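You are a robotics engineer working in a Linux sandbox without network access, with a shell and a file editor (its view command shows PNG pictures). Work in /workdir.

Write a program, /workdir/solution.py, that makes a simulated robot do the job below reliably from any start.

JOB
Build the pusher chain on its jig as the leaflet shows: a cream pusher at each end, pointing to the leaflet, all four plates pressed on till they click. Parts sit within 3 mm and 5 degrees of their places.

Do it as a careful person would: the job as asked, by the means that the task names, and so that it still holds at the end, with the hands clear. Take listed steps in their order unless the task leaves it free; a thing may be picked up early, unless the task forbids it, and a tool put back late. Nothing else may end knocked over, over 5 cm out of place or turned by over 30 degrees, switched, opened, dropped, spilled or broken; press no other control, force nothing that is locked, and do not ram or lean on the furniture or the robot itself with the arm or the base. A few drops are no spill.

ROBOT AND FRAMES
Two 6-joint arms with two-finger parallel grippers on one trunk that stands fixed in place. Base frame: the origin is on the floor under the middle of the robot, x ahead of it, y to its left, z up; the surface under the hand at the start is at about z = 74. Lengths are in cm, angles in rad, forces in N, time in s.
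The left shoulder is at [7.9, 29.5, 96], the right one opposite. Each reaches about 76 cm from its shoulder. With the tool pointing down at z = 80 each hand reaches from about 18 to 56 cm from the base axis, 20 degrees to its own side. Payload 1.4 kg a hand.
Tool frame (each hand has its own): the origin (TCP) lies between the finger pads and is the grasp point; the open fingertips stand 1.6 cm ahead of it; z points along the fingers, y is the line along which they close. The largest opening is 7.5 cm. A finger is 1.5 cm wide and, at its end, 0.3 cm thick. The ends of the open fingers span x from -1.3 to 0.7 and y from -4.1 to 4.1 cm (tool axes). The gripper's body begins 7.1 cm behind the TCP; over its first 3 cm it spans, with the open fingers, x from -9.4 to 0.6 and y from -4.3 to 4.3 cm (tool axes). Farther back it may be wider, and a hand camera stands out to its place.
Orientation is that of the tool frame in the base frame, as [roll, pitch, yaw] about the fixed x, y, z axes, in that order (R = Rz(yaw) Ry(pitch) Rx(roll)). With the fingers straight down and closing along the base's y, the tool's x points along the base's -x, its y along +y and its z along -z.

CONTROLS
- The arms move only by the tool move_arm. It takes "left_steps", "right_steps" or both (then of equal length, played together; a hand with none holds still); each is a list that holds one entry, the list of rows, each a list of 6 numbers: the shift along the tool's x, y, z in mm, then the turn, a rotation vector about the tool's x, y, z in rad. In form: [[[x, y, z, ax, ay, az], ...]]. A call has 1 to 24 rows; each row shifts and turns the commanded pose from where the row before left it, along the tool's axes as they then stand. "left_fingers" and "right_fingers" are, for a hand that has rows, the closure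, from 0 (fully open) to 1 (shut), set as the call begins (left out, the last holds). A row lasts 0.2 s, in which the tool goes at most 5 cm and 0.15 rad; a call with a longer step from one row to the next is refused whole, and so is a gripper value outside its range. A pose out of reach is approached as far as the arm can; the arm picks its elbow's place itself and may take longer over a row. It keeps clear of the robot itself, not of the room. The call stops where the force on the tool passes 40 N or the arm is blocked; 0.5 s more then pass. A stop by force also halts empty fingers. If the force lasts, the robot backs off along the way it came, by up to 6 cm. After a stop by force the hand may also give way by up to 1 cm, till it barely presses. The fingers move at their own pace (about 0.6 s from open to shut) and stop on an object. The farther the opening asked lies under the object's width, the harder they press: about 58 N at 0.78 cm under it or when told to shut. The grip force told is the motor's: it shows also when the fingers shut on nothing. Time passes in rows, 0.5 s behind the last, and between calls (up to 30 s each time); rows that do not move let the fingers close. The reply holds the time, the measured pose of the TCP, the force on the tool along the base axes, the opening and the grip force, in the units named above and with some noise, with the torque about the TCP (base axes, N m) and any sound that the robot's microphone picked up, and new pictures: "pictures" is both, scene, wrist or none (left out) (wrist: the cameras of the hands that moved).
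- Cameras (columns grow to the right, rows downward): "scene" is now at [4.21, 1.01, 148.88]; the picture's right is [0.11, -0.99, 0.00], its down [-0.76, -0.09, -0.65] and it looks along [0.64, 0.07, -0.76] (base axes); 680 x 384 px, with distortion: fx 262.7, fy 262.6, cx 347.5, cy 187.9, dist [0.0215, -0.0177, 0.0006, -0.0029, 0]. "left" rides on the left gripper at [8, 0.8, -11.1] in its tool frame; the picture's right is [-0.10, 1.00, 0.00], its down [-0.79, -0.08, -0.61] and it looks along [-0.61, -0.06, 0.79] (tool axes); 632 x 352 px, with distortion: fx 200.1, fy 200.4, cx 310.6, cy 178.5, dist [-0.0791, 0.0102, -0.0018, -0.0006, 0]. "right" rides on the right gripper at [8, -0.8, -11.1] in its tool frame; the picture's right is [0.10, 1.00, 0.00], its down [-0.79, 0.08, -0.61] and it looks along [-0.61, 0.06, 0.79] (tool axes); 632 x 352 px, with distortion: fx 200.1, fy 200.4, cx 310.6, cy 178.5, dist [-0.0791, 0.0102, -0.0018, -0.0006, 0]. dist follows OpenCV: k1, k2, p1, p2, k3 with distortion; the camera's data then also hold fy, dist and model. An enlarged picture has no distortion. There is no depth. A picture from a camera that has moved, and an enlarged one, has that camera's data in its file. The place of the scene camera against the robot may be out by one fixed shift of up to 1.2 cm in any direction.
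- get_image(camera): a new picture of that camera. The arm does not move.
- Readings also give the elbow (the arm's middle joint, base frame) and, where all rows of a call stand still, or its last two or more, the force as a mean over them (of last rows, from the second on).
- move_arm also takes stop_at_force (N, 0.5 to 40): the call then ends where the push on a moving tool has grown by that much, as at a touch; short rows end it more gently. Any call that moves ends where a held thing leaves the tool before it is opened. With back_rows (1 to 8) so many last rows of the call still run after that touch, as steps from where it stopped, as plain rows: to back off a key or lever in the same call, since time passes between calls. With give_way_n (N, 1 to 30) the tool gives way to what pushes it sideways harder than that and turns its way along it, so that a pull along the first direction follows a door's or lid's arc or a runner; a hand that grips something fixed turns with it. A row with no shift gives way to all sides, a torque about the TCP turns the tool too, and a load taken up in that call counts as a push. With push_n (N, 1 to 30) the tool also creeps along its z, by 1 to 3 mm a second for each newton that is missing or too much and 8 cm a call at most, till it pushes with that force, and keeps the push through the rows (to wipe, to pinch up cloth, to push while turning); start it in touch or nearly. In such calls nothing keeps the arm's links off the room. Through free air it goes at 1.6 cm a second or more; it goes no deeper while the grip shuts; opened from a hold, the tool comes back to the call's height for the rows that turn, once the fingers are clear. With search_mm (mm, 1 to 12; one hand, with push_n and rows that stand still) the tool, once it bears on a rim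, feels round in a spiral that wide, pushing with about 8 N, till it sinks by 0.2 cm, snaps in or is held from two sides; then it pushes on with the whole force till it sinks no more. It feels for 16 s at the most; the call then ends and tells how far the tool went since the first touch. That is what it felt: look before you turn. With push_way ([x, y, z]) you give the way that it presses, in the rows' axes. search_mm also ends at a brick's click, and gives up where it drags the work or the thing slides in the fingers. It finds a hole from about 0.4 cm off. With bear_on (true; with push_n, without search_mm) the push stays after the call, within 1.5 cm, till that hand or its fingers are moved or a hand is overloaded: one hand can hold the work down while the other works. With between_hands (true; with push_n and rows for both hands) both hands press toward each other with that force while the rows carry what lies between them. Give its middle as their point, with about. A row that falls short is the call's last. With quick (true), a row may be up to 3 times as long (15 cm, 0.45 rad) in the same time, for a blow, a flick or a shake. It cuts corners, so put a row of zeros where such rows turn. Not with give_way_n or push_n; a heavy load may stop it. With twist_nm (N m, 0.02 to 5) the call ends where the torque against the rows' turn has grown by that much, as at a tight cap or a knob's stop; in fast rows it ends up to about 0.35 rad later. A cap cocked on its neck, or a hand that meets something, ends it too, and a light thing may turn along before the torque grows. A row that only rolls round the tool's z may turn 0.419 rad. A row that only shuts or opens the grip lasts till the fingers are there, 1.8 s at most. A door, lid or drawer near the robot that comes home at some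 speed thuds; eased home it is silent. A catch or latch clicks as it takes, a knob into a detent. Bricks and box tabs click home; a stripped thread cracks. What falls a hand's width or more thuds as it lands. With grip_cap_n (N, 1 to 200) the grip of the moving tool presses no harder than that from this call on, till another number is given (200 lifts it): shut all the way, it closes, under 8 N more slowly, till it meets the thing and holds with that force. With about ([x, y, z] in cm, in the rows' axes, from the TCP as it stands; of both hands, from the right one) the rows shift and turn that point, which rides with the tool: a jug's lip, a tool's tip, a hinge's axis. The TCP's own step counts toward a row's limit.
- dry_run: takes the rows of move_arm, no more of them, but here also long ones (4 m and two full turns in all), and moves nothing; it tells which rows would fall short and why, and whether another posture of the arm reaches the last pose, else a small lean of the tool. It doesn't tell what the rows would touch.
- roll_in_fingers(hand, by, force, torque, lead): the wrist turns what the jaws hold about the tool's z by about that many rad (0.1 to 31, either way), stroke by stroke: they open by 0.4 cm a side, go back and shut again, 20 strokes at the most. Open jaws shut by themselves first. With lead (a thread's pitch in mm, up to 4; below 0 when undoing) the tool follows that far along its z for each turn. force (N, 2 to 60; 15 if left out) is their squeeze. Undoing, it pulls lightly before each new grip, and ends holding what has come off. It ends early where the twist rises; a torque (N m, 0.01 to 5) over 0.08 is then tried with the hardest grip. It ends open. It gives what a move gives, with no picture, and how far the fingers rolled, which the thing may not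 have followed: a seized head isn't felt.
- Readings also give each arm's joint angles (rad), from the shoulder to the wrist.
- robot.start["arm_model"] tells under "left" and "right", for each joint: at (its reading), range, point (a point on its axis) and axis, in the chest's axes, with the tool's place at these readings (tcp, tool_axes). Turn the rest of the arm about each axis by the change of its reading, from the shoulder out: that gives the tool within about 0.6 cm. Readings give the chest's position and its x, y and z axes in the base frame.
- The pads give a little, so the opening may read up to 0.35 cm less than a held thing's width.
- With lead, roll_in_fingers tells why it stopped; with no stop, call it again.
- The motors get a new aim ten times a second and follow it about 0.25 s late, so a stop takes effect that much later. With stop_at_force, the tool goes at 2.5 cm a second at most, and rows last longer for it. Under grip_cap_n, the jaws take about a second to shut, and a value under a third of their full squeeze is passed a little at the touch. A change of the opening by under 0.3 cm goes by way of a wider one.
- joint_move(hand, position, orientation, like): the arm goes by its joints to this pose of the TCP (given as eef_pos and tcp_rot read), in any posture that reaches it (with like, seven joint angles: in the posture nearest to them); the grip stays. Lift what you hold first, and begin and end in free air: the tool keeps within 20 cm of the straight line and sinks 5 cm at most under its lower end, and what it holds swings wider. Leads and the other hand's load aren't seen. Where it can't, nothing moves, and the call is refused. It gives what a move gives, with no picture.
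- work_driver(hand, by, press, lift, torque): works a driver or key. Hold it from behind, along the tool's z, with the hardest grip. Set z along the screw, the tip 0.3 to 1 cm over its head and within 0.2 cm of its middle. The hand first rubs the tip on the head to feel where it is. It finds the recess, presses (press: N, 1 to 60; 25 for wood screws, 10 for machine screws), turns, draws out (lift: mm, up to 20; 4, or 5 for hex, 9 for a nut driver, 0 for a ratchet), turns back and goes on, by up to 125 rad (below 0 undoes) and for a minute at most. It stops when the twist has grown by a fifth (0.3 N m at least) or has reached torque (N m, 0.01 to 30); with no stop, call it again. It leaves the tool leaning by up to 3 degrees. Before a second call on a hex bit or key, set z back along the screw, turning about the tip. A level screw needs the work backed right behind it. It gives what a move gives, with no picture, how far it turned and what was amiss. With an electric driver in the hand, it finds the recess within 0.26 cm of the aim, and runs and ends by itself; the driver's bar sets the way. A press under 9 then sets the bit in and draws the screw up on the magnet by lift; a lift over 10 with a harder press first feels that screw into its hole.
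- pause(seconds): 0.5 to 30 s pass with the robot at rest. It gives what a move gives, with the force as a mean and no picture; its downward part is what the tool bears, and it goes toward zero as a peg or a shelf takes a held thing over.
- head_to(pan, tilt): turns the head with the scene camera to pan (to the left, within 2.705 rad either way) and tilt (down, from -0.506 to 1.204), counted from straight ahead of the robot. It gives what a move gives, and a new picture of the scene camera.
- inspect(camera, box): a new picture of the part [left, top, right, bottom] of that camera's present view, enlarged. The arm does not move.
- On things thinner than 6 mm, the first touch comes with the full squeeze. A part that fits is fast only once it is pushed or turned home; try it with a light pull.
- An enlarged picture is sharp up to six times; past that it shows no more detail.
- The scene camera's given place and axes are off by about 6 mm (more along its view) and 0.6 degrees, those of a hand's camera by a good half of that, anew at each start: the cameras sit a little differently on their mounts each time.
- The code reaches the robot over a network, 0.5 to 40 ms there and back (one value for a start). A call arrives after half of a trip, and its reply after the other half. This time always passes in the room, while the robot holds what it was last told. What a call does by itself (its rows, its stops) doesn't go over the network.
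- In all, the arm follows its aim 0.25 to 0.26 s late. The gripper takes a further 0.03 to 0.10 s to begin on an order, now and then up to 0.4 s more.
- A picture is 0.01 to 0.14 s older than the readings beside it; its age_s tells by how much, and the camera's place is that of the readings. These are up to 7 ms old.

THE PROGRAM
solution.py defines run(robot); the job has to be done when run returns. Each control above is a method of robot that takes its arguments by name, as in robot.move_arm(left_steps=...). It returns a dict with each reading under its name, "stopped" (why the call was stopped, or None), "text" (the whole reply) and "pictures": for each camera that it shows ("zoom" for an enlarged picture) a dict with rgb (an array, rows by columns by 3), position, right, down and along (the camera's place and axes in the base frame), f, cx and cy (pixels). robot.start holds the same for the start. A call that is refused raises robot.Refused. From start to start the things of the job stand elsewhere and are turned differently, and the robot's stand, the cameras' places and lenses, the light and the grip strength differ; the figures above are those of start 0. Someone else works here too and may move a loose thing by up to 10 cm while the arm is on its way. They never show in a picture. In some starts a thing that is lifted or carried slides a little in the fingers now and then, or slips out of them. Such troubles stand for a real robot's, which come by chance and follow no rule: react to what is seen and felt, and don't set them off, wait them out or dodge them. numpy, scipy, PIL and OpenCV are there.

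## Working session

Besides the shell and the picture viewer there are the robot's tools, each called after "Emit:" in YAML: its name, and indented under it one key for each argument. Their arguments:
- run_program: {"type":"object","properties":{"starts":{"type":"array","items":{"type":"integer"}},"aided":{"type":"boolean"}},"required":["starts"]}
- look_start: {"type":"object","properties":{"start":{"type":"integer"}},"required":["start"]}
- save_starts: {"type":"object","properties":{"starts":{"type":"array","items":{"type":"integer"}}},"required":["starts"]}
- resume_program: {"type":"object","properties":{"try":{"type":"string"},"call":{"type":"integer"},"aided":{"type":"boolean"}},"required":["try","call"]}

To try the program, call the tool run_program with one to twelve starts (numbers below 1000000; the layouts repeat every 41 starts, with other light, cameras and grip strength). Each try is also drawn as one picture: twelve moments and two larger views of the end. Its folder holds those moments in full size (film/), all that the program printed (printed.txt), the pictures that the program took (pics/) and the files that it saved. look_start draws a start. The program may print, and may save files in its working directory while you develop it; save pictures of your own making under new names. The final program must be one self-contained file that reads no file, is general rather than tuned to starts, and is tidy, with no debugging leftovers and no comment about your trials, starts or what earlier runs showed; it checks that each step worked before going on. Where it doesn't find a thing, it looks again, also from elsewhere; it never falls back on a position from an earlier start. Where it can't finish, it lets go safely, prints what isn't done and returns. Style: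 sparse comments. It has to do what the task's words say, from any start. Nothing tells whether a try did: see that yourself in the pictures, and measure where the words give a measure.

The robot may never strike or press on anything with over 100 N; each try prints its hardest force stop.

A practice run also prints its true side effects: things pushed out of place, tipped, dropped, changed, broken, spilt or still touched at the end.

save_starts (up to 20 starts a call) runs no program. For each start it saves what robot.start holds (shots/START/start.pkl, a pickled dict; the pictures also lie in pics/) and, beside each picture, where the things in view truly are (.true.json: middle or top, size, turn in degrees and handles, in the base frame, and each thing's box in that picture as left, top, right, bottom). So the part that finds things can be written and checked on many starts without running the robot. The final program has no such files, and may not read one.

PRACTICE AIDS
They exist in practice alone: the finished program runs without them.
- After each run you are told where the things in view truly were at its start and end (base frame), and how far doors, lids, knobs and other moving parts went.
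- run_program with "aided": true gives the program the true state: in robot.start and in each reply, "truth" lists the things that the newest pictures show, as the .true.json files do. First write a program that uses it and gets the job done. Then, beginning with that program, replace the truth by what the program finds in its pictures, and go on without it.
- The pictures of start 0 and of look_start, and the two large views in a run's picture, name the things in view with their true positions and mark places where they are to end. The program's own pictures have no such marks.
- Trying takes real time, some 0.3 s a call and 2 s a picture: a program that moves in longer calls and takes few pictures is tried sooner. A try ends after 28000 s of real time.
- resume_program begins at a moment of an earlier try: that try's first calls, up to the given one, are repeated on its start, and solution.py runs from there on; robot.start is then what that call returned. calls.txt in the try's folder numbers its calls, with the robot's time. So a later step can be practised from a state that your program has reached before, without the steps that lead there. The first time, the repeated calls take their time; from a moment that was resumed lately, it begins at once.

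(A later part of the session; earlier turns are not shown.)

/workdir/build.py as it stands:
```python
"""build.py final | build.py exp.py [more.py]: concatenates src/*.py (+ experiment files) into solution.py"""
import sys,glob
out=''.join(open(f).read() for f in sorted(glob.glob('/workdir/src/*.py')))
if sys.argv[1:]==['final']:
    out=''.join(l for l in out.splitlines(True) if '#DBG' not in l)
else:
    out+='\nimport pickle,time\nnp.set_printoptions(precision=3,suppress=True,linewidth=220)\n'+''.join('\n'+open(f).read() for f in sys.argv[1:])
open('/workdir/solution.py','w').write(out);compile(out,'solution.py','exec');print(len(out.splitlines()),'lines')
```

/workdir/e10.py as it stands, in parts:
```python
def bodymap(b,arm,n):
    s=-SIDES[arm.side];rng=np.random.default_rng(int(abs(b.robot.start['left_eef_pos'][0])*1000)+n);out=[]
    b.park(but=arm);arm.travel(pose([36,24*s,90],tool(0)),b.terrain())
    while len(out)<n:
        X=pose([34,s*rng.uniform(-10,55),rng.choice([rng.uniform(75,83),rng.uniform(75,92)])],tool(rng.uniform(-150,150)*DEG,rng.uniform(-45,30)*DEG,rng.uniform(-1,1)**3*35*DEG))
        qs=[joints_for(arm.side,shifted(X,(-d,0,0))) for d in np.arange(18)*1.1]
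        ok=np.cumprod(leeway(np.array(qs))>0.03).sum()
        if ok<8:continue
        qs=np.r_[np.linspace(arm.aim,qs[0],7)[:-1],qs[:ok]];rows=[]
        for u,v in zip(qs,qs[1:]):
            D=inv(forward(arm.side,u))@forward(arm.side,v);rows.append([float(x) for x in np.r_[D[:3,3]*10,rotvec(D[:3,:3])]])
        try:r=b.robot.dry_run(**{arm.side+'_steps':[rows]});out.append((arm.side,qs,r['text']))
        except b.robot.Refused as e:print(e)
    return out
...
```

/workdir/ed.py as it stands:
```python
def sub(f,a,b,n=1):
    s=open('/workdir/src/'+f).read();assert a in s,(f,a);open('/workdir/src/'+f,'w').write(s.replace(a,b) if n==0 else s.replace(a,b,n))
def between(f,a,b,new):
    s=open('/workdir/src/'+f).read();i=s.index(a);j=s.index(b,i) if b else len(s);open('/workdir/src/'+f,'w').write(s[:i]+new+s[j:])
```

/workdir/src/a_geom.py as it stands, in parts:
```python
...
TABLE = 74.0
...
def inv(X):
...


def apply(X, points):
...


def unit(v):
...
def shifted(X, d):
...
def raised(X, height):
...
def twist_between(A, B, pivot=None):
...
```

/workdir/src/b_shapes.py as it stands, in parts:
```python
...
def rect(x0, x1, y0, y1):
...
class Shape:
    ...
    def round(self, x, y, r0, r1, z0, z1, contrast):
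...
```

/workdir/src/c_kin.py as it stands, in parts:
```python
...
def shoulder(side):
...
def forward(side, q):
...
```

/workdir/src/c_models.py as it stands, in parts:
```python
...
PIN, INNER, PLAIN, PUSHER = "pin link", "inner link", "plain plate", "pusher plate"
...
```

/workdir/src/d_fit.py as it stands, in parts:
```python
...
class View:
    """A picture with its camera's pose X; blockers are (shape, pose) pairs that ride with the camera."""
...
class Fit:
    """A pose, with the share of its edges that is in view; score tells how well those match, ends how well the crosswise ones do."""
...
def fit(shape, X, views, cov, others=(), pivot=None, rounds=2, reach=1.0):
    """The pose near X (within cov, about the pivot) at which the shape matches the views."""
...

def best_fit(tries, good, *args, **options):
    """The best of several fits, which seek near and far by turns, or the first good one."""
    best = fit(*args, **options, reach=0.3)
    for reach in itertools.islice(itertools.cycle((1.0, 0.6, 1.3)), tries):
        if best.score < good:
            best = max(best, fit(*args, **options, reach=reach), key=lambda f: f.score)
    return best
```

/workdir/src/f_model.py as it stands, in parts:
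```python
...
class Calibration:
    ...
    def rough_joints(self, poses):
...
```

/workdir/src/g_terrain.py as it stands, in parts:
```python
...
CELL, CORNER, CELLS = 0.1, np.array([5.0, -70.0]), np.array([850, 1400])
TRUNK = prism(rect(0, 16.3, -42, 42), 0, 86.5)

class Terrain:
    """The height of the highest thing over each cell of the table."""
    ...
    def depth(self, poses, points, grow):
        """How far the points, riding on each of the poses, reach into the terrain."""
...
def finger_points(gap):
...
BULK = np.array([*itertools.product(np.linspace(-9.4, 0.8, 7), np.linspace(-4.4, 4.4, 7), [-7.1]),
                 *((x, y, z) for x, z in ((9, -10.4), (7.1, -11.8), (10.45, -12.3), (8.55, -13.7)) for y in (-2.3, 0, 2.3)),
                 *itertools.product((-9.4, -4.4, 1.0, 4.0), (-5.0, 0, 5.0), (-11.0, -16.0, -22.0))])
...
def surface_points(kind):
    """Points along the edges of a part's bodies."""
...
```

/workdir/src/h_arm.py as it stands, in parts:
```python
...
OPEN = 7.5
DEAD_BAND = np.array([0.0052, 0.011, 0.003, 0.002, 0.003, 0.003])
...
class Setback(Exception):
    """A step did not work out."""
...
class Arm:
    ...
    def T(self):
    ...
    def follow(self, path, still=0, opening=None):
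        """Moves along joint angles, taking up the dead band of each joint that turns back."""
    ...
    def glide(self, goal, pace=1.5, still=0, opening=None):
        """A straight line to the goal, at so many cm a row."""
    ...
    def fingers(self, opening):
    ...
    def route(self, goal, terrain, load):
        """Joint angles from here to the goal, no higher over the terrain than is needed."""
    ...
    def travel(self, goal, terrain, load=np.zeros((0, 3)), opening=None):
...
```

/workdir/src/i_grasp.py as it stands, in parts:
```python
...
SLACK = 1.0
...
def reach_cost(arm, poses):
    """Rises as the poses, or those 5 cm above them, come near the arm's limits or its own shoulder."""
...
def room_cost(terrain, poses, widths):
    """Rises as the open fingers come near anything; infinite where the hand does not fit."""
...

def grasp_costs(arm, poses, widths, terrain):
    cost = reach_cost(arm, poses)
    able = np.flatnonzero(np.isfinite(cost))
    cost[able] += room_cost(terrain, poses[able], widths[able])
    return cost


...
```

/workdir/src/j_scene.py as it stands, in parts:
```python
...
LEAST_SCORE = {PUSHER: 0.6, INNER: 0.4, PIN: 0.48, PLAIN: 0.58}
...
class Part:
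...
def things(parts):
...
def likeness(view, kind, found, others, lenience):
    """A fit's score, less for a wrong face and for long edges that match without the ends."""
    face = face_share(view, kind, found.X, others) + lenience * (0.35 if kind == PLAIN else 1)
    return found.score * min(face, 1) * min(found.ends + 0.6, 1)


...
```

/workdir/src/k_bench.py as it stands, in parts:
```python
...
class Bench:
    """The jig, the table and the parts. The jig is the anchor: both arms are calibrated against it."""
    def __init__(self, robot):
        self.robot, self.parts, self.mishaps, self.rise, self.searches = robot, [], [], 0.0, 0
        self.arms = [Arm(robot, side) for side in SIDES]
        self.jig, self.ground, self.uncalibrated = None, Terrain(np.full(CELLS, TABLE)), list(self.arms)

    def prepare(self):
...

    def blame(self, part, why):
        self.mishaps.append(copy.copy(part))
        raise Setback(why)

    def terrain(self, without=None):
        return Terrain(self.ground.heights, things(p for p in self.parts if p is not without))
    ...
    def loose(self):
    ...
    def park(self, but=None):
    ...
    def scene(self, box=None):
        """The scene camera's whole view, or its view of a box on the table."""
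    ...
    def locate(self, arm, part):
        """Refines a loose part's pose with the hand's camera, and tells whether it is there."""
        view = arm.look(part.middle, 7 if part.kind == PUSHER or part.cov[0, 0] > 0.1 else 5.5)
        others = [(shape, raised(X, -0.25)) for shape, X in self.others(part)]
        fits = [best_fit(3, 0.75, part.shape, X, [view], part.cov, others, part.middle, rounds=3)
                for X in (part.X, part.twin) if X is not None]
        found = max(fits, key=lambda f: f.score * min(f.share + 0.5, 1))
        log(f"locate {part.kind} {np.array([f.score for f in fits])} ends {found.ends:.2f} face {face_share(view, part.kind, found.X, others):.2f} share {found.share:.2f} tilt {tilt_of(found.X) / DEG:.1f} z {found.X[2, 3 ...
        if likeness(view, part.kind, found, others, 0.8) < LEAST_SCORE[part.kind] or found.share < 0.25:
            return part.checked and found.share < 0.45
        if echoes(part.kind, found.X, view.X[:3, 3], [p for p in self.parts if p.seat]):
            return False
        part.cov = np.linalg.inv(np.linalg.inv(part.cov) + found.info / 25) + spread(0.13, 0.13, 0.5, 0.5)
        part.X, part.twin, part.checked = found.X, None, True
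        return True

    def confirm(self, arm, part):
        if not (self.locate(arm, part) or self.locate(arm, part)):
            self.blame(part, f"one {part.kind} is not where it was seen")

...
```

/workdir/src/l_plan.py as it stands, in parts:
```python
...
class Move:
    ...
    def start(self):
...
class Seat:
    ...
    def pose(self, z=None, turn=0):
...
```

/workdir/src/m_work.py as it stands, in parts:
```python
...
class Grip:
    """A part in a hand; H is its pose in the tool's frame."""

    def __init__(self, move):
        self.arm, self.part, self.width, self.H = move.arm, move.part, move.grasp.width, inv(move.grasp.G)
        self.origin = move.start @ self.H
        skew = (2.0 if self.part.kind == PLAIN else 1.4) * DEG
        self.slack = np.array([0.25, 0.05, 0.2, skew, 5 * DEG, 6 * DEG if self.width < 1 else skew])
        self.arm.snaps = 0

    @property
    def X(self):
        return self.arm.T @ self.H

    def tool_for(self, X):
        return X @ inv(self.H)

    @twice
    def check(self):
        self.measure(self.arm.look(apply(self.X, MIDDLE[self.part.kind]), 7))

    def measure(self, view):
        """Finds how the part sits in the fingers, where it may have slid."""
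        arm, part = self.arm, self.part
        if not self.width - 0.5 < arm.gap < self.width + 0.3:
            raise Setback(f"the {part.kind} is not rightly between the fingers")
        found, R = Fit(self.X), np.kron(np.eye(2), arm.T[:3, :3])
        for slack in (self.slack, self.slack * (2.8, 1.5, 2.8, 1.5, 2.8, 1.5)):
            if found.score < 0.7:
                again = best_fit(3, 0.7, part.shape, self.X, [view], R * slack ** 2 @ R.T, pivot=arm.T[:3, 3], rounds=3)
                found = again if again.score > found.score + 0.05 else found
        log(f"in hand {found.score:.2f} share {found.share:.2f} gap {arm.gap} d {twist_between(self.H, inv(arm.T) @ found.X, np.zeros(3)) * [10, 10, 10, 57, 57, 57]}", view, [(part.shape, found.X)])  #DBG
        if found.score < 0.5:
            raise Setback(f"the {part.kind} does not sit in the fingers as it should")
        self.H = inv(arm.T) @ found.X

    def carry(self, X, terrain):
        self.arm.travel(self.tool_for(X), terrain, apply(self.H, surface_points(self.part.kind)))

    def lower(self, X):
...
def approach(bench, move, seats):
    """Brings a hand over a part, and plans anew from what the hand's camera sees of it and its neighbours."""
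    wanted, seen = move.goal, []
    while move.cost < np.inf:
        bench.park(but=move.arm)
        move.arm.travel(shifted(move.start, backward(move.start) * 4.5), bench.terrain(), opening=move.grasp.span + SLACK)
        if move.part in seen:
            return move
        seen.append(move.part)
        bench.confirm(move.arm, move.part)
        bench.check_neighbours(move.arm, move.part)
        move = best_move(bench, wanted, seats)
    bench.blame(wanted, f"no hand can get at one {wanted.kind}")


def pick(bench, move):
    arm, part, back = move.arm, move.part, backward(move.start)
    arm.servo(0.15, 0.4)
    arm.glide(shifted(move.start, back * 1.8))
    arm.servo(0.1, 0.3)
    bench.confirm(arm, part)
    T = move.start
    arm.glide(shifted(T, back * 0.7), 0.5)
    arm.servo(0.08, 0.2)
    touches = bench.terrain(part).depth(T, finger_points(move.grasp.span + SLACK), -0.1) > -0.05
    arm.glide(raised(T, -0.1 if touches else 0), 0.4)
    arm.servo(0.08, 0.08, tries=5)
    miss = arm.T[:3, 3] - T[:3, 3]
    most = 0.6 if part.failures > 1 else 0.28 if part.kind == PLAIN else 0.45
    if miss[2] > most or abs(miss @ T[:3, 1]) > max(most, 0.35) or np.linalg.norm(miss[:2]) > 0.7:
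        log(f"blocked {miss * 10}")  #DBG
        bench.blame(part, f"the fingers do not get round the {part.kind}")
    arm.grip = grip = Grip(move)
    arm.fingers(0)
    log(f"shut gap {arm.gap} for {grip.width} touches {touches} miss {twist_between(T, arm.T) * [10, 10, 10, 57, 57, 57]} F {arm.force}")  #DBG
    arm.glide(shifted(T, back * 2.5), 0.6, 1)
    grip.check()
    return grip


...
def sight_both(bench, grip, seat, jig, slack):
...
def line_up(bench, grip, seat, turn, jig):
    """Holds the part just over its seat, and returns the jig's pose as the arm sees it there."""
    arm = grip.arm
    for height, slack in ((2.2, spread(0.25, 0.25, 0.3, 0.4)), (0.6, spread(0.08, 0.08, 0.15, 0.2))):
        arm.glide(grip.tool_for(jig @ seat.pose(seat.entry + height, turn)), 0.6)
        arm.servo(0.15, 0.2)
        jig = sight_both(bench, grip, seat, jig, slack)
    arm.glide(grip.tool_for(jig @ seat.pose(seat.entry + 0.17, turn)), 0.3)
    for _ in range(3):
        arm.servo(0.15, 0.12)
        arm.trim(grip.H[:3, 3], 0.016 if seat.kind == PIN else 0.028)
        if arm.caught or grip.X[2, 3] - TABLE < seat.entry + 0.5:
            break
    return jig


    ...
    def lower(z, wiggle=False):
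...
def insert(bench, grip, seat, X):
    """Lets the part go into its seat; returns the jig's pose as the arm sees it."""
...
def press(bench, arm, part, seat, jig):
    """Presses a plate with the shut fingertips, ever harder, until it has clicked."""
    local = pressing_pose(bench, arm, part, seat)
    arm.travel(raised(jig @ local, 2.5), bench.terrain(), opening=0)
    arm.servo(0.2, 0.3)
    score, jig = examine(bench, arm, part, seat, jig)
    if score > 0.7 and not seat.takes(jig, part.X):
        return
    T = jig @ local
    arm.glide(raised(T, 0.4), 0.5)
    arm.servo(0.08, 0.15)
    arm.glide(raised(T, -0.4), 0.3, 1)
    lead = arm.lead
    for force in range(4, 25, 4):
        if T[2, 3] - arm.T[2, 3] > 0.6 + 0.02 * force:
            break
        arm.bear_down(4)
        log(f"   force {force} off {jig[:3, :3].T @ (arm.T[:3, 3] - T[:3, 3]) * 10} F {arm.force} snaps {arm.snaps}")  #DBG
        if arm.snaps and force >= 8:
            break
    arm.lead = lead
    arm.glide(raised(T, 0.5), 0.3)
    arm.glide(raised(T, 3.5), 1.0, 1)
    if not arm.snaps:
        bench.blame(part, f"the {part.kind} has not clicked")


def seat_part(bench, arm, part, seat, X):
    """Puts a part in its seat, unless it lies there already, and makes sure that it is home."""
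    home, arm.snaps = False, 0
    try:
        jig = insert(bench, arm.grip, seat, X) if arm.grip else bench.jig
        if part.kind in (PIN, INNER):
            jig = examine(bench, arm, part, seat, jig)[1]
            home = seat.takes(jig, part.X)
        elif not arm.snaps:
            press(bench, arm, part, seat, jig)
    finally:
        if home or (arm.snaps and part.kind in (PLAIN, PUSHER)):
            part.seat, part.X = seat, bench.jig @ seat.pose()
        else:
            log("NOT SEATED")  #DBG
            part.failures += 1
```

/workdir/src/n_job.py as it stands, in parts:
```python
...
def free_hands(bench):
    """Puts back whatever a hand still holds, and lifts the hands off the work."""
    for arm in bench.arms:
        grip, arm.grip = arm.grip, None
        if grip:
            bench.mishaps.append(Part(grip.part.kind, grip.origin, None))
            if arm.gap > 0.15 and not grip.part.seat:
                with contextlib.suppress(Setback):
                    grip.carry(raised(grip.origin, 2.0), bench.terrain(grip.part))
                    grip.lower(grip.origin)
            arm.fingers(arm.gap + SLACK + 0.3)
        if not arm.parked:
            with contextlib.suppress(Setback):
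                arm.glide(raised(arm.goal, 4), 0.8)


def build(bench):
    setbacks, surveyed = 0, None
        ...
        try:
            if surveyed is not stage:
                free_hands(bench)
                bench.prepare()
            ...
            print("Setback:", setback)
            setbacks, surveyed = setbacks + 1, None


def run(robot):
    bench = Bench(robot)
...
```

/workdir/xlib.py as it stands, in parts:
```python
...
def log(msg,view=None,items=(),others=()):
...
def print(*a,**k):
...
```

```bash
cd /workdir; cat > /tmp/p2.py <<'EOF'
import sys; sys.path.insert(0,'/workdir')
from ed import *
# A trunk
sub('g_terrain.py','rect(0, 16.3, -42, 42)','rect(0, 16.3, -43.5, 43.5)')
sub('i_grasp.py','''def grasp_costs(arm, poses, widths, terrain):
    cost = reach_cost(arm, poses)
    able = np.flatnonzero(np.isfinite(cost))
    cost[able] += room_cost(terrain, poses[able], widths[able])
''','''def trunk_cost(arm, X):
    """The robot keeps the hand, as if it were wide open, off its trunk and shoulder."""
    if X[0, 3] > 32:
        return 0.0
    hull = apply(forward(arm.side, arm.cal.rough_joints(X)), np.r_[BULK, finger_points(OPEN)[::3]])
    gap = min(TRUNK.gap(hull).min(), np.linalg.norm(hull[:, :2] - shoulder(arm.side)[:2], axis=1).min() - 6.5)
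    return 1.5 * max(2.2 - gap, 0) if gap > 0.7 else np.inf


def grasp_costs(arm, poses, widths, terrain):
    cost = reach_cost(arm, poses)
    able = np.flatnonzero(np.isfinite(cost))
    cost[able] += room_cost(terrain, poses[able], widths[able]) + [trunk_cost(arm, X) for X in poses[able]]
''')
# B blame
sub('k_bench.py','''    def blame(self, part, why):
        self.mishaps.append(copy.copy(part))
        raise Setback(why)

''','')
sub('k_bench.py','''        self.jig, self.ground, self.uncalibrated = None, Terrain(np.full(CELLS, TABLE)), list(self.arms)''',
'''        self.jig, self.ground, self.uncalibrated = None, Terrain(np.full(CELLS, TABLE)), list(self.arms)
        self.focus = None''')
sub('k_bench.py','''        if not (self.locate(arm, part) or self.locate(arm, part)):
            self.blame(part, f"one {part.kind} is not where it was seen")''','''        self.focus = part
        if not (self.locate(arm, part) or self.locate(arm, part)):
            raise Setback(f"one {part.kind} is not where it was seen")''')
sub('m_work.py','''        bench.park(but=move.arm)
        move.arm.travel(''','''        bench.focus = move.part
        bench.park(but=move.arm)
        move.arm.travel(''')
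sub('m_work.py','''    bench.blame(wanted, f"no hand can get at one {wanted.kind}")''','''    bench.focus = wanted
    raise Setback(f"no hand can get at one {wanted.kind}")''')
sub('m_work.py','''bench.blame(part, f"the fingers do not get round the {part.kind}")''','''raise Setback(f"the fingers do not get round the {part.kind}")''')
sub('m_work.py','''bench.blame(part, f"the {part.kind} has not clicked")''','''raise Setback(f"the {part.kind} has not clicked")''')
sub('m_work.py','''            log("NOT SEATED")  #DBG
            part.failures += 1''','''            log("NOT SEATED")  #DBG
    part.failures += not part.seat''')
sub('m_work.py','''        self.origin = move.start @ self.H
''','''        self.part.X = move.start @ self.H
''')
sub('n_job.py','''        if grip:
            bench.mishaps.append(Part(grip.part.kind, grip.origin, None))
            if arm.gap > 0.15 and not grip.part.seat:
                with contextlib.suppress(Setback):
                    grip.carry(raised(grip.origin, 2.0), bench.terrain(grip.part))
                    grip.lower(grip.origin)
''','''        if grip:
            if grip.holds and not grip.part.seat:
                with contextlib.suppress(Setback):
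                    grip.carry(raised(grip.part.X, 2.0), bench.terrain(grip.part))
                    grip.lower(grip.part.X)
''')
sub('n_job.py','''        try:
            if surveyed''','''        bench.focus = None
        try:
            if surveyed''')
sub('n_job.py','''            setbacks, surveyed = setbacks + 1, None
''','''            setbacks, surveyed = setbacks + 1, None
            if bench.focus:
                bench.mishaps.append(copy.copy(bench.focus))
''')
# C locate
sub('k_bench.py','''        if likeness(view, part.kind, found, others, 0.8) < LEAST_SCORE[part.kind] or found.share < 0.25:''',
'''        if likeness(view, part.kind, found, others, 0.8) < LEAST_SCORE[part.kind] or found.share < 0.25:''')
sub('j_scene.py','''    """A fit's score, less for a wrong face and for long edges that match without the ends."""
''','''    """A fit's score; short of a clear match, less for a wrong face and for long edges that match without the ends."""
    if lenience > 0.5 and min(found.score, found.ends) > 0.8:
        return found.score
''')
# D in-hand fit
between('d_fit.py','def best_fit',None,'''def best_fit(tries, good, *args, worth=lambda found: found.score, **options):
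    """The best of several fits, which seek near and far by turns, or the first good one."""
    best = fit(*args, **options, reach=0.3)
    for reach in itertools.islice(itertools.cycle((1.0, 0.6, 1.3)), tries):
        if worth(best) < good:
            best = max(best, fit(*args, **options, reach=reach), key=worth)
    return best
''')
between('m_work.py','    def measure(self, view):','        log(f"in hand','''    def measure(self, view):
        """Finds how the part sits in the fingers, where it may have slid."""
        arm, part, X = self.arm, self.part, self.X
        if not self.holds:
            raise Setback(f"the {part.kind} is no longer between the fingers")

        def worth(found):
            jump = twist_between(self.H, inv(arm.T) @ found.X, np.zeros(3)) / self.slack
            edge_on = part.kind in (PLAIN, PUSHER) and unit(view.X[:3, 3] - found.X[:3, 3]) @ found.X[:3, 2] < 0.1
            return found.score - 0.005 * jump @ jump - edge_on

        found, R = Fit(X), np.kron(np.eye(2), arm.T[:3, :3])
        for slack in (self.slack, self.slack * (2.8, 1.5, 2.8, 1.5, 2.8, 1.5)):
            if worth(found) < 0.7:
                again = best_fit(3, 0.7, part.shape, X, [view], R * slack ** 2 @ R.T, pivot=arm.T[:3, 3], rounds=3, worth=worth)
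                found = again if worth(again) > worth(found) + 0.02 else found
''')
sub('m_work.py','''    def tool_for(self, X):
''','''    @property
    def holds(self):
        return self.width - 0.5 < self.arm.gap < self.width + 0.3

    def tool_for(self, X):
''')
sub('m_work.py','''    def carry(self, X, terrain):
''','''    def make_sure_of_room(self, X, terrain):
        if terrain.depth(self.tool_for(X), BULK, 0.5) > 0:
            raise Setback(f"the hand has no room with the {self.part.kind} as it is held")

    def carry(self, X, terrain):
        self.make_sure_of_room(X, terrain)
''')
sub('m_work.py','''    grip.check()
    grip.lower(X)''','''    grip.check()
    grip.make_sure_of_room(X, bench.terrain(grip.part))
    grip.lower(X)''')
sub('m_work.py','''        jig = sight_both(bench, grip, seat, jig, slack)
''','''        jig = sight_both(bench, grip, seat, jig, slack)
        grip.make_sure_of_room(bench.jig @ seat.pose(seat.release, turn), bench.terrain(grip.part))
''')
# E limited closing
sub('m_work.py','''    arm.grip = grip = Grip(move)
    arm.fingers(0)
''','''    arm.grip = grip = Grip(move)
    arm.fingers(grip.width - 1.2)
''')
sub('m_work.py','''    arm.glide(shifted(T, back * 2.5), 0.6, 1)
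''','''    if not grip.holds:
        raise Setback(f"the fingers have missed the {part.kind}")
    arm.glide(shifted(T, back * 2.5), 0.6, 1)
''')
EOF
python /tmp/p2.py; python build.py xlib.py; cat t10.py; grep -n "fingers(arm.gap" src/n_job.py
```

```text
1953 lines
exec(open('dev.py').read())
ims=[];out={}
for s in (STARTS[int(sys.argv[1])::2]):
    t0=time.time();D=data(s);V=View(D['scene']);f=rough_jig(V)
    tiles=[View(t) for t in D['tiles']]
    g=best_fit(3,.7,FIXTURE,f.X,tiles[:4],spread(.4,.6,.6,.6))
    dz=TABLE-g.X[2,3];jig=pose([*g.X[:2,3],TABLE],rz(yaw_of(g.X)))
    for v in tiles+[V]: v.X=raised(v.X,dz)
    table,heights=table_maps(V,jig)
    t1=time.time()
    T=Terrain(heights,[(FIXTURE,jig)]);c=jig[:3,3]+[0,-1.8,0]
    boxes=[(c[0]-8,c[0]+13,c[1]-4,c[1]+28),(c[0]-8,c[0]+13,c[1]-28,c[1]+4),(c[0]-25,c[0]-5,c[1]-4,c[1]+28),(c[0]-25,c[0]-5,c[1]-28,c[1]+4),(18,46,10,56),(42,72,5,56),(18,46,-52,-8),(42,72,-52,-3)]
    parts=recognise([(v,np.add(b,(-3,3,-3,3))) for v,b in zip(tiles,boxes)],T,table,jig,[]);found=[]
    print('start',s,'jig',round(f.score,2),round(g.score,2),jig[:2,3],'t',round(t1-t0,1),round(time.time()-t1,1),len(found),len(parts))
    used=[]
    for t in D['truth']:
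        if t['name'] not in COUNT: continue
        c=[p for p in parts if p.kind==t['name']]
        off={'pin link':[0,0,1.4],'inner link':[0,0,.9],'plain plate':[0,0,.15],'pusher plate':[0,2.8,.65]}[t['name']]
        p=min(c,key=lambda p:np.linalg.norm(apply(p.X,off)-t['centre']));e=apply(p.X,off)-t['centre']
        if np.linalg.norm(e[:2])>2.2 or abs(e[2])>.5 or abs(tilt_of(p.X)/DEG-t['tilt'])>7 or p.score<.6: print('   ',t['name'],t['centre'],t['tilt'],'err',e,'tilt',round(tilt_of(p.X)/DEG),'score',round(p.score,2))
    H=Terrain(heights,[(FIXTURE,jig)]+things(parts)).heights
    im=np.dstack([table*80,np.clip((H-74)*60,0,255),np.clip((H-74)*9,0,255)]).astype(np.uint8)[::-3,::-3].copy();ims.append(text(im,str(s)))
    out[s]=dict(jig=jig,parts=[(p.kind,p.X) for p in parts],table=table[::5,::5],heights=heights[::5,::5])
mont(ims,f'tmp/{"ab"[int(sys.argv[1])]}.png',3);pickle.dump(out,open(f'surv{sys.argv[1]}.pkl','wb'))
60:            arm.fingers(arm.gap + SLACK + 0.3)
```

```bash
cd /workdir; cat > /tmp/p3.py <<'EOF'
import sys; sys.path.insert(0,'/workdir')
from ed import *
sub('m_work.py','''    arm.fingers(grip.width - 1.2)
''','''    arm.fingers(grip.asked)
''')
sub('m_work.py','''        raise Setback(f"the fingers have missed the {part.kind}")''','''        arm.fingers(move.grasp.span + SLACK)
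        arm.grip = None
        raise Setback(f"the fingers have missed the {part.kind}")''')
sub('m_work.py','''        self.arm.snaps = 0
''','''        self.asked, self.arm.snaps = max(self.width - 1.2, 0), 0
''')
sub('n_job.py','if grip.holds and not grip.part.seat:','if arm.gap > grip.asked + 0.15 and not grip.part.seat:')
sub('n_job.py','arm.fingers(arm.gap + SLACK + 0.3)','arm.fingers(max(arm.gap + 0.3, grip.width) + SLACK)')
EOF
python /tmp/p3.py; python - <<'EOF'
import pickle,glob
K={}
for s in range(20):
    d=pickle.load(open(f'/workdir/shots/{s}/start.pkl','rb'));K[s]=[round(float(v),1) for v in d['left_eef_pos']]
open('/workdir/keys.py','w').write('KEYS='+repr(K)+'\n');print(K)
EOF
cat > e11.py <<'EOF'
MOST_SETBACKS,MOST_STEPS=22,90
DROP=dict(kinds={},rng=None,bench=None,n=0,fails=0)
def maybe_drop(grip,phase,path=None):
    kind=grip.part.kind
    if getattr(grip,'fate',None) is None:
        grip.fate='no'
        if DROP['kinds'].get(kind,0)>0 and not getattr(grip,'tipped',False) and not (DROP.get('last')==kind and DROP['rng'].random()<.5):
            grip.fate=DROP['rng'].choice(['carry','h1','h2'],p=[.35,.5,.15])
    if grip.fate!=phase:return
    a=grip.arm;DROP['kinds'][kind]-=1;DROP['last']=kind;DROP['n']+=1
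    if path is not None:
        k=int(DROP['rng'].uniform(.35,.95)*len(path));a.lead=a.drag*DEAD_BAND
        try:a.follow(path[:max(k-2,1)]);a.follow(path[max(k-2,1):k+1],0,grip.width+.5)
        except Setback:pass
        a.goal=a.T
    else:
        try:a.fingers(grip.width+.5)
        except Setback:pass
    X=grip.X
    a.fingers(grip.asked)
    log(f'DROP {DROP["n"]} {kind} {phase} at {X[:3,3]}');DROP['note']=kind
    raise Setback('the held thing left the tool')
_carry=Grip.carry
def carry(self,X,terrain):
    if getattr(self,'fate',None) in (None,'carry') and self.arm.grip is self:
        maybe_drop(self,'carry',self.arm.route(self.tool_for(X),terrain,apply(self.H,surface_points(self.part.kind))))
    _carry(self,X,terrain)
Grip.carry=carry
_sight=sight_both
def sight_both(bench,grip,seat,jig,slack):
    out=_sight(bench,grip,seat,jig,slack);maybe_drop(grip,'h1' if slack[0,0]>.03 else 'h2');return out
_survey=Bench.survey
def survey(self):
    _survey(self)
    if DROP.get('note'):
        r=self.robot.get_image(camera='scene');kind=DROP.pop('note')
        log('TRUTH '+' '.join(f"{t['centre']} tilt {t.get('tilt')} yaw {t.get('yaw')};" for t in r.get('truth',[]) if t['name']==kind))
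        x,y=self.jig[:2,3];v=self.scene((x-20,x+9,y-22,y+18));log('after drop',v,things(p for p in self.loose() if p.kind==kind))
        pickle.dump(dict(truth=r.get('truth'),kind=kind,jig=self.jig,rise=self.rise,tiles=[(t.pic,b) for t,b in TILES[-1]],
            seated=[(p.kind,p.seat.x) for p in self.parts if p.seat],parts=[(p.kind,p.X) for p in self.parts],heights=self.ground.heights.astype(np.float16),table=self.table.heights>0),open(f'drop{DROP["n"]}.pkl','wb'))
Bench.survey=survey
TILES=[];_rec=recognise
def recognise(tiles,*a,**k):
    TILES[:]=[tiles];return _rec(tiles,*a,**k)
_vinit=View.__init__
def vinit(self,picture,X=None):
    _vinit(self,picture,X);self.pic=picture
View.__init__=vinit
_run2=run
def run(robot):
    s=min(KEYS,key=lambda s:np.abs(np.subtract(KEYS[s],robot.start['left_eef_pos'])).sum())
    DROP['rng']=np.random.default_rng(s+SEED);DROP['kinds']=dict(PLAN[s]);_run2(robot)
EOF
cat > e11a.py <<'EOF'
SEED=0
PLAN={0:{PIN:6},1:{PIN:5,PUSHER:2},4:{PIN:5},2:{INNER:5},3:{INNER:5},5:{INNER:5},7:{INNER:5},8:{PLAIN:4,PUSHER:2},10:{PLAIN:4,PUSHER:2},15:{PLAIN:4},16:{PUSHER:4},17:{PUSHER:4}}
EOF
python build.py xlib.py keys.py e11.py e11a.py; (python t13.py 0 & python t13.py 1; wait) 2>&1 | grep -v -e Warn -e 'T=m' | cut -c1-420
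```

```text
{0: [32.7, 22.5, 100.1], 1: [31.0, 24.5, 96.9], 2: [31.4, 34.6, 99.4], 3: [30.5, 24.7, 97.0], 4: [29.6, 15.2, 97.0], 5: [26.1, 29.3, 96.9], 6: [31.7, 23.5, 97.0], 7: [30.2, 14.2, 99.2], 8: [31.4, 24.0, 96.9], 9: [30.9, 31.6, 101.9], 10: [33.9, 29.4, 97.0], 11: [28.7, 26.8, 96.9], 12: [29.4, 26.5, 102.1], 13: [29.3, 26.6, 97.0], 14: [34.2, 19.6, 97.0], 15: [30.5, 13.3, 97.0], 16: [33.3, 27.7, 100.6], 17: [27.8, 28.2, 96.9], 18: [30.8, 13.1, 97.0], 19: [29.9, 14.6, 97.0]}
2013 lines
0 [52.  2.] 11 | l4.38/8(0.3) l4.38/15(0.5) l4.38/30(1.4) l4.38/38(2.7) | r1.8/0(0.0) r1.8/8(0.4) r1.8/8>(2.0) l1.8/8(0.2) r5.4/30(3.2) | r1.8/8(1.2) l1.8/8(1.3) | l1.2/15(0.4) r1.2/23(0.8)
2 [53.  7.] 14 | r1.8/23>(2.4) l0.78/38>(4.1) l4.38/8(0.1) l4.38/15(0.3) l4.38/23(0.8) l4.38/30(1.5) | r1.8/8(0.2) r1.8/15(2.3) r1.8/0>(1.9) l1.8/8(0.3) r1.8/8>(2.2) l1.8/15(0.4) | l1.8/23(1.9) l5.4/0>(3.2) l1.8/8(0.7) | l1.2/15(0.5) r1.2/23(1.1)
5 [42.  7.] 13 | l1.2/0>(1.7) l1.8/0>(1.7) r1.8/8>(2.4) l4.38/0(0.0) l4.38/0(0.0) l4.38/8(1.1) l4.38/30>(2.2) l4.38/8(0.2) | r1.8/0(0.0) r1.8/0(0.0) r1.8/15(1.0) r1.8/23>(2.0) l1.8/0(0.0) | l1.8/0(0.3) r1.8/8(0.6) | l1.2/0(0.0) l1.2/15(0.4)
7 [43. -4.] 11 | r1.2/0>(1.7) l1.8/8>(1.9) l4.38/0(0.0) l4.38/8(0.1) l4.38/15(0.7) l4.38/15>(1.8) r4.38/8(0.1) | r1.8/0(0.0) r1.8/0(0.0) r1.8/0(0.0) r5.4/8(1.3) | r1.8/0(0.3) l1.8/8(0.5) | r1.2/0(0.0) l1.2/0(0.4)
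11 [57. 12.] 15 | l1.2/15>(1.8) l1.2/15>(1.9) l4.38/15(0.4) l4.38/23(0.8) l4.38/23(1.0) l4.38/38(2.2) | r1.8/30(1.8) r1.8/0>(2.4) l1.8/15(0.8) r1.8/0>(2.6) l1.8/23(1.0) r1.8/8>(3.7) l1.8/30(2.0) | l1.8/23(1.0) r5.4/0>(4.5) l1.8/30(1.9) | l1.2/23(0.8) l1.2/0>(4.0) l1.2/38(2.4)
15 [52. -3.] 10 | l1.2/8>(1.7) r5.4/8>(2.4) r4.38/8(0.1) l4.38/15(0.4) l4.38/23(0.9) l4.38/0>(2.0) r4.38/15(0.4) | r1.8/0(0.0) r1.8/8(0.1) r1.8/8(0.6) r1.8/8>(2.3) l1.8/8(0.5) | r1.8/0(0.3) l1.8/23(1.0) | r1.2/15(0.4) l1.2/23(0.8)
17 [42.  7.] 11 | l1.8/30>(3.7) l4.38/0(0.0) l4.38/0(0.0) l4.38/0(0.0) l0.78/23(2.9) | r1.8/0(0.0) r1.8/0(0.0) r1.8/15(0.7) r1.8/8>(1.8) l1.8/0(0.0) | l1.8/0(0.3) l5.4/15(2.2) | l1.2/0(0.0) r1.2/8(0.1)
1 [47.  6.] 15 | l4.38/0(0.0) l4.38/8(0.1) l4.38/15(0.4) l4.38/0>(1.9) r4.38/8(0.1) | r1.8/0(0.0) r1.8/15(0.6) r5.4/8>(2.2) l1.8/0(0.1) r1.8/nan>(1.8) l1.8/8(0.2) | r1.8/23(1.6) l5.4/23(3.5) | r1.2/15(0.4) l1.2/38>(4.8) l1.2/8(0.1)
4 [49. -3.] 15 | l4.38/8(0.1) l4.38/15(0.6) l4.38/30(1.5) l4.38/0>(1.9) r4.38/15(0.3) | r1.8/0(0.0) r1.8/0(0.0) r1.8/15(0.7) r1.2/8>*(3.4) l1.8/8(0.7) | r1.8/8(0.6) r1.8/23(2.8) | l1.2/15(0.4) r1.2/0>(1.8) r1.2/8(0.1)
6 [57.  1.] 18 | r1.2/38>(3.0) r1.8/45>(5.3) l4.38/23(0.8) l4.38/30(1.4) l4.38/38(2.3) l4.38/15>(3.4) r4.38/23(0.8) | r1.8/8(0.7) r1.8/nan>(2.6) r1.8/23(1.0) r1.8/0>(3.2) l1.8/23(0.9) r1.8/38>(6.2) l1.8/30(2.0) | l1.8/8>(3.5) l1.8/30(1.6) r1.8/0>(3.8) r1.8/30(1.7) | r1.2/nan>(3.1) r1.2/30(1.4) r1.2/15>(4.2) l1.2/30(1.8)
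10 [52.  7.] 15 | l4.38/8(0.1) l4.38/15(0.3) l4.38/23(0.8) l4.38/30(1.5) | r1.8/8(0.2) r1.8/0>(2.0) l1.8/8(0.4) r1.8/15(2.3) r1.8/8>(2.2) l1.8/15(0.4) | l1.8/30(2.5) l5.4/8>(3.7) l1.8/8(0.8) | r1.2/23(1.3) l1.2/0>(2.3) l1.2/15(0.3)
13 [58.  1.] 12 | r1.2/45>(4.1) l4.38/23(0.8) l4.38/30(1.4) l4.38/38(2.5) l4.38/0>(3.2) r4.38/23(1.0) | r1.8/23(1.0) r1.8/30(1.7) l5.4/23(2.5) r5.4/38(4.6) | r5.4/30(4.5) l1.8/15>(6.4) l1.8/30(4.1) | l1.2/30(1.4) r1.2/30(1.5)
16 [47.  8.] 12 | l1.2/0>(1.7) l4.38/0(0.0) l4.38/0(0.0) l4.38/8(0.1) l4.38/23(0.8) | r1.8/0(0.0) r1.8/15(0.7) r1.8/30(2.5) r1.8/23>(3.0) l1.8/15(0.6) | l1.8/0(0.0) r1.8/23(2.9) | l1.2/0(0.0) r1.2/30(3.3)
18 [54. -3.] 17 | r1.2/8>(1.7) r1.8/8>(1.8) l1.2/23>(2.1) l1.8/23>(2.5) l4.38/15(0.6) l4.38/30(1.4) l4.38/0>(1.9) r4.38/15(0.4) l4.38/38(2.5) | r1.8/0(0.0) r1.8/8(0.1) r1.8/15>(2.6) r1.8/15(0.5) r2.61/45>(8.5) l1.8/8(0.5) | r1.8/15(0.6) l1.8/23(3.0) | r1.2/15(0.7) l1.2/23(0.9)
```

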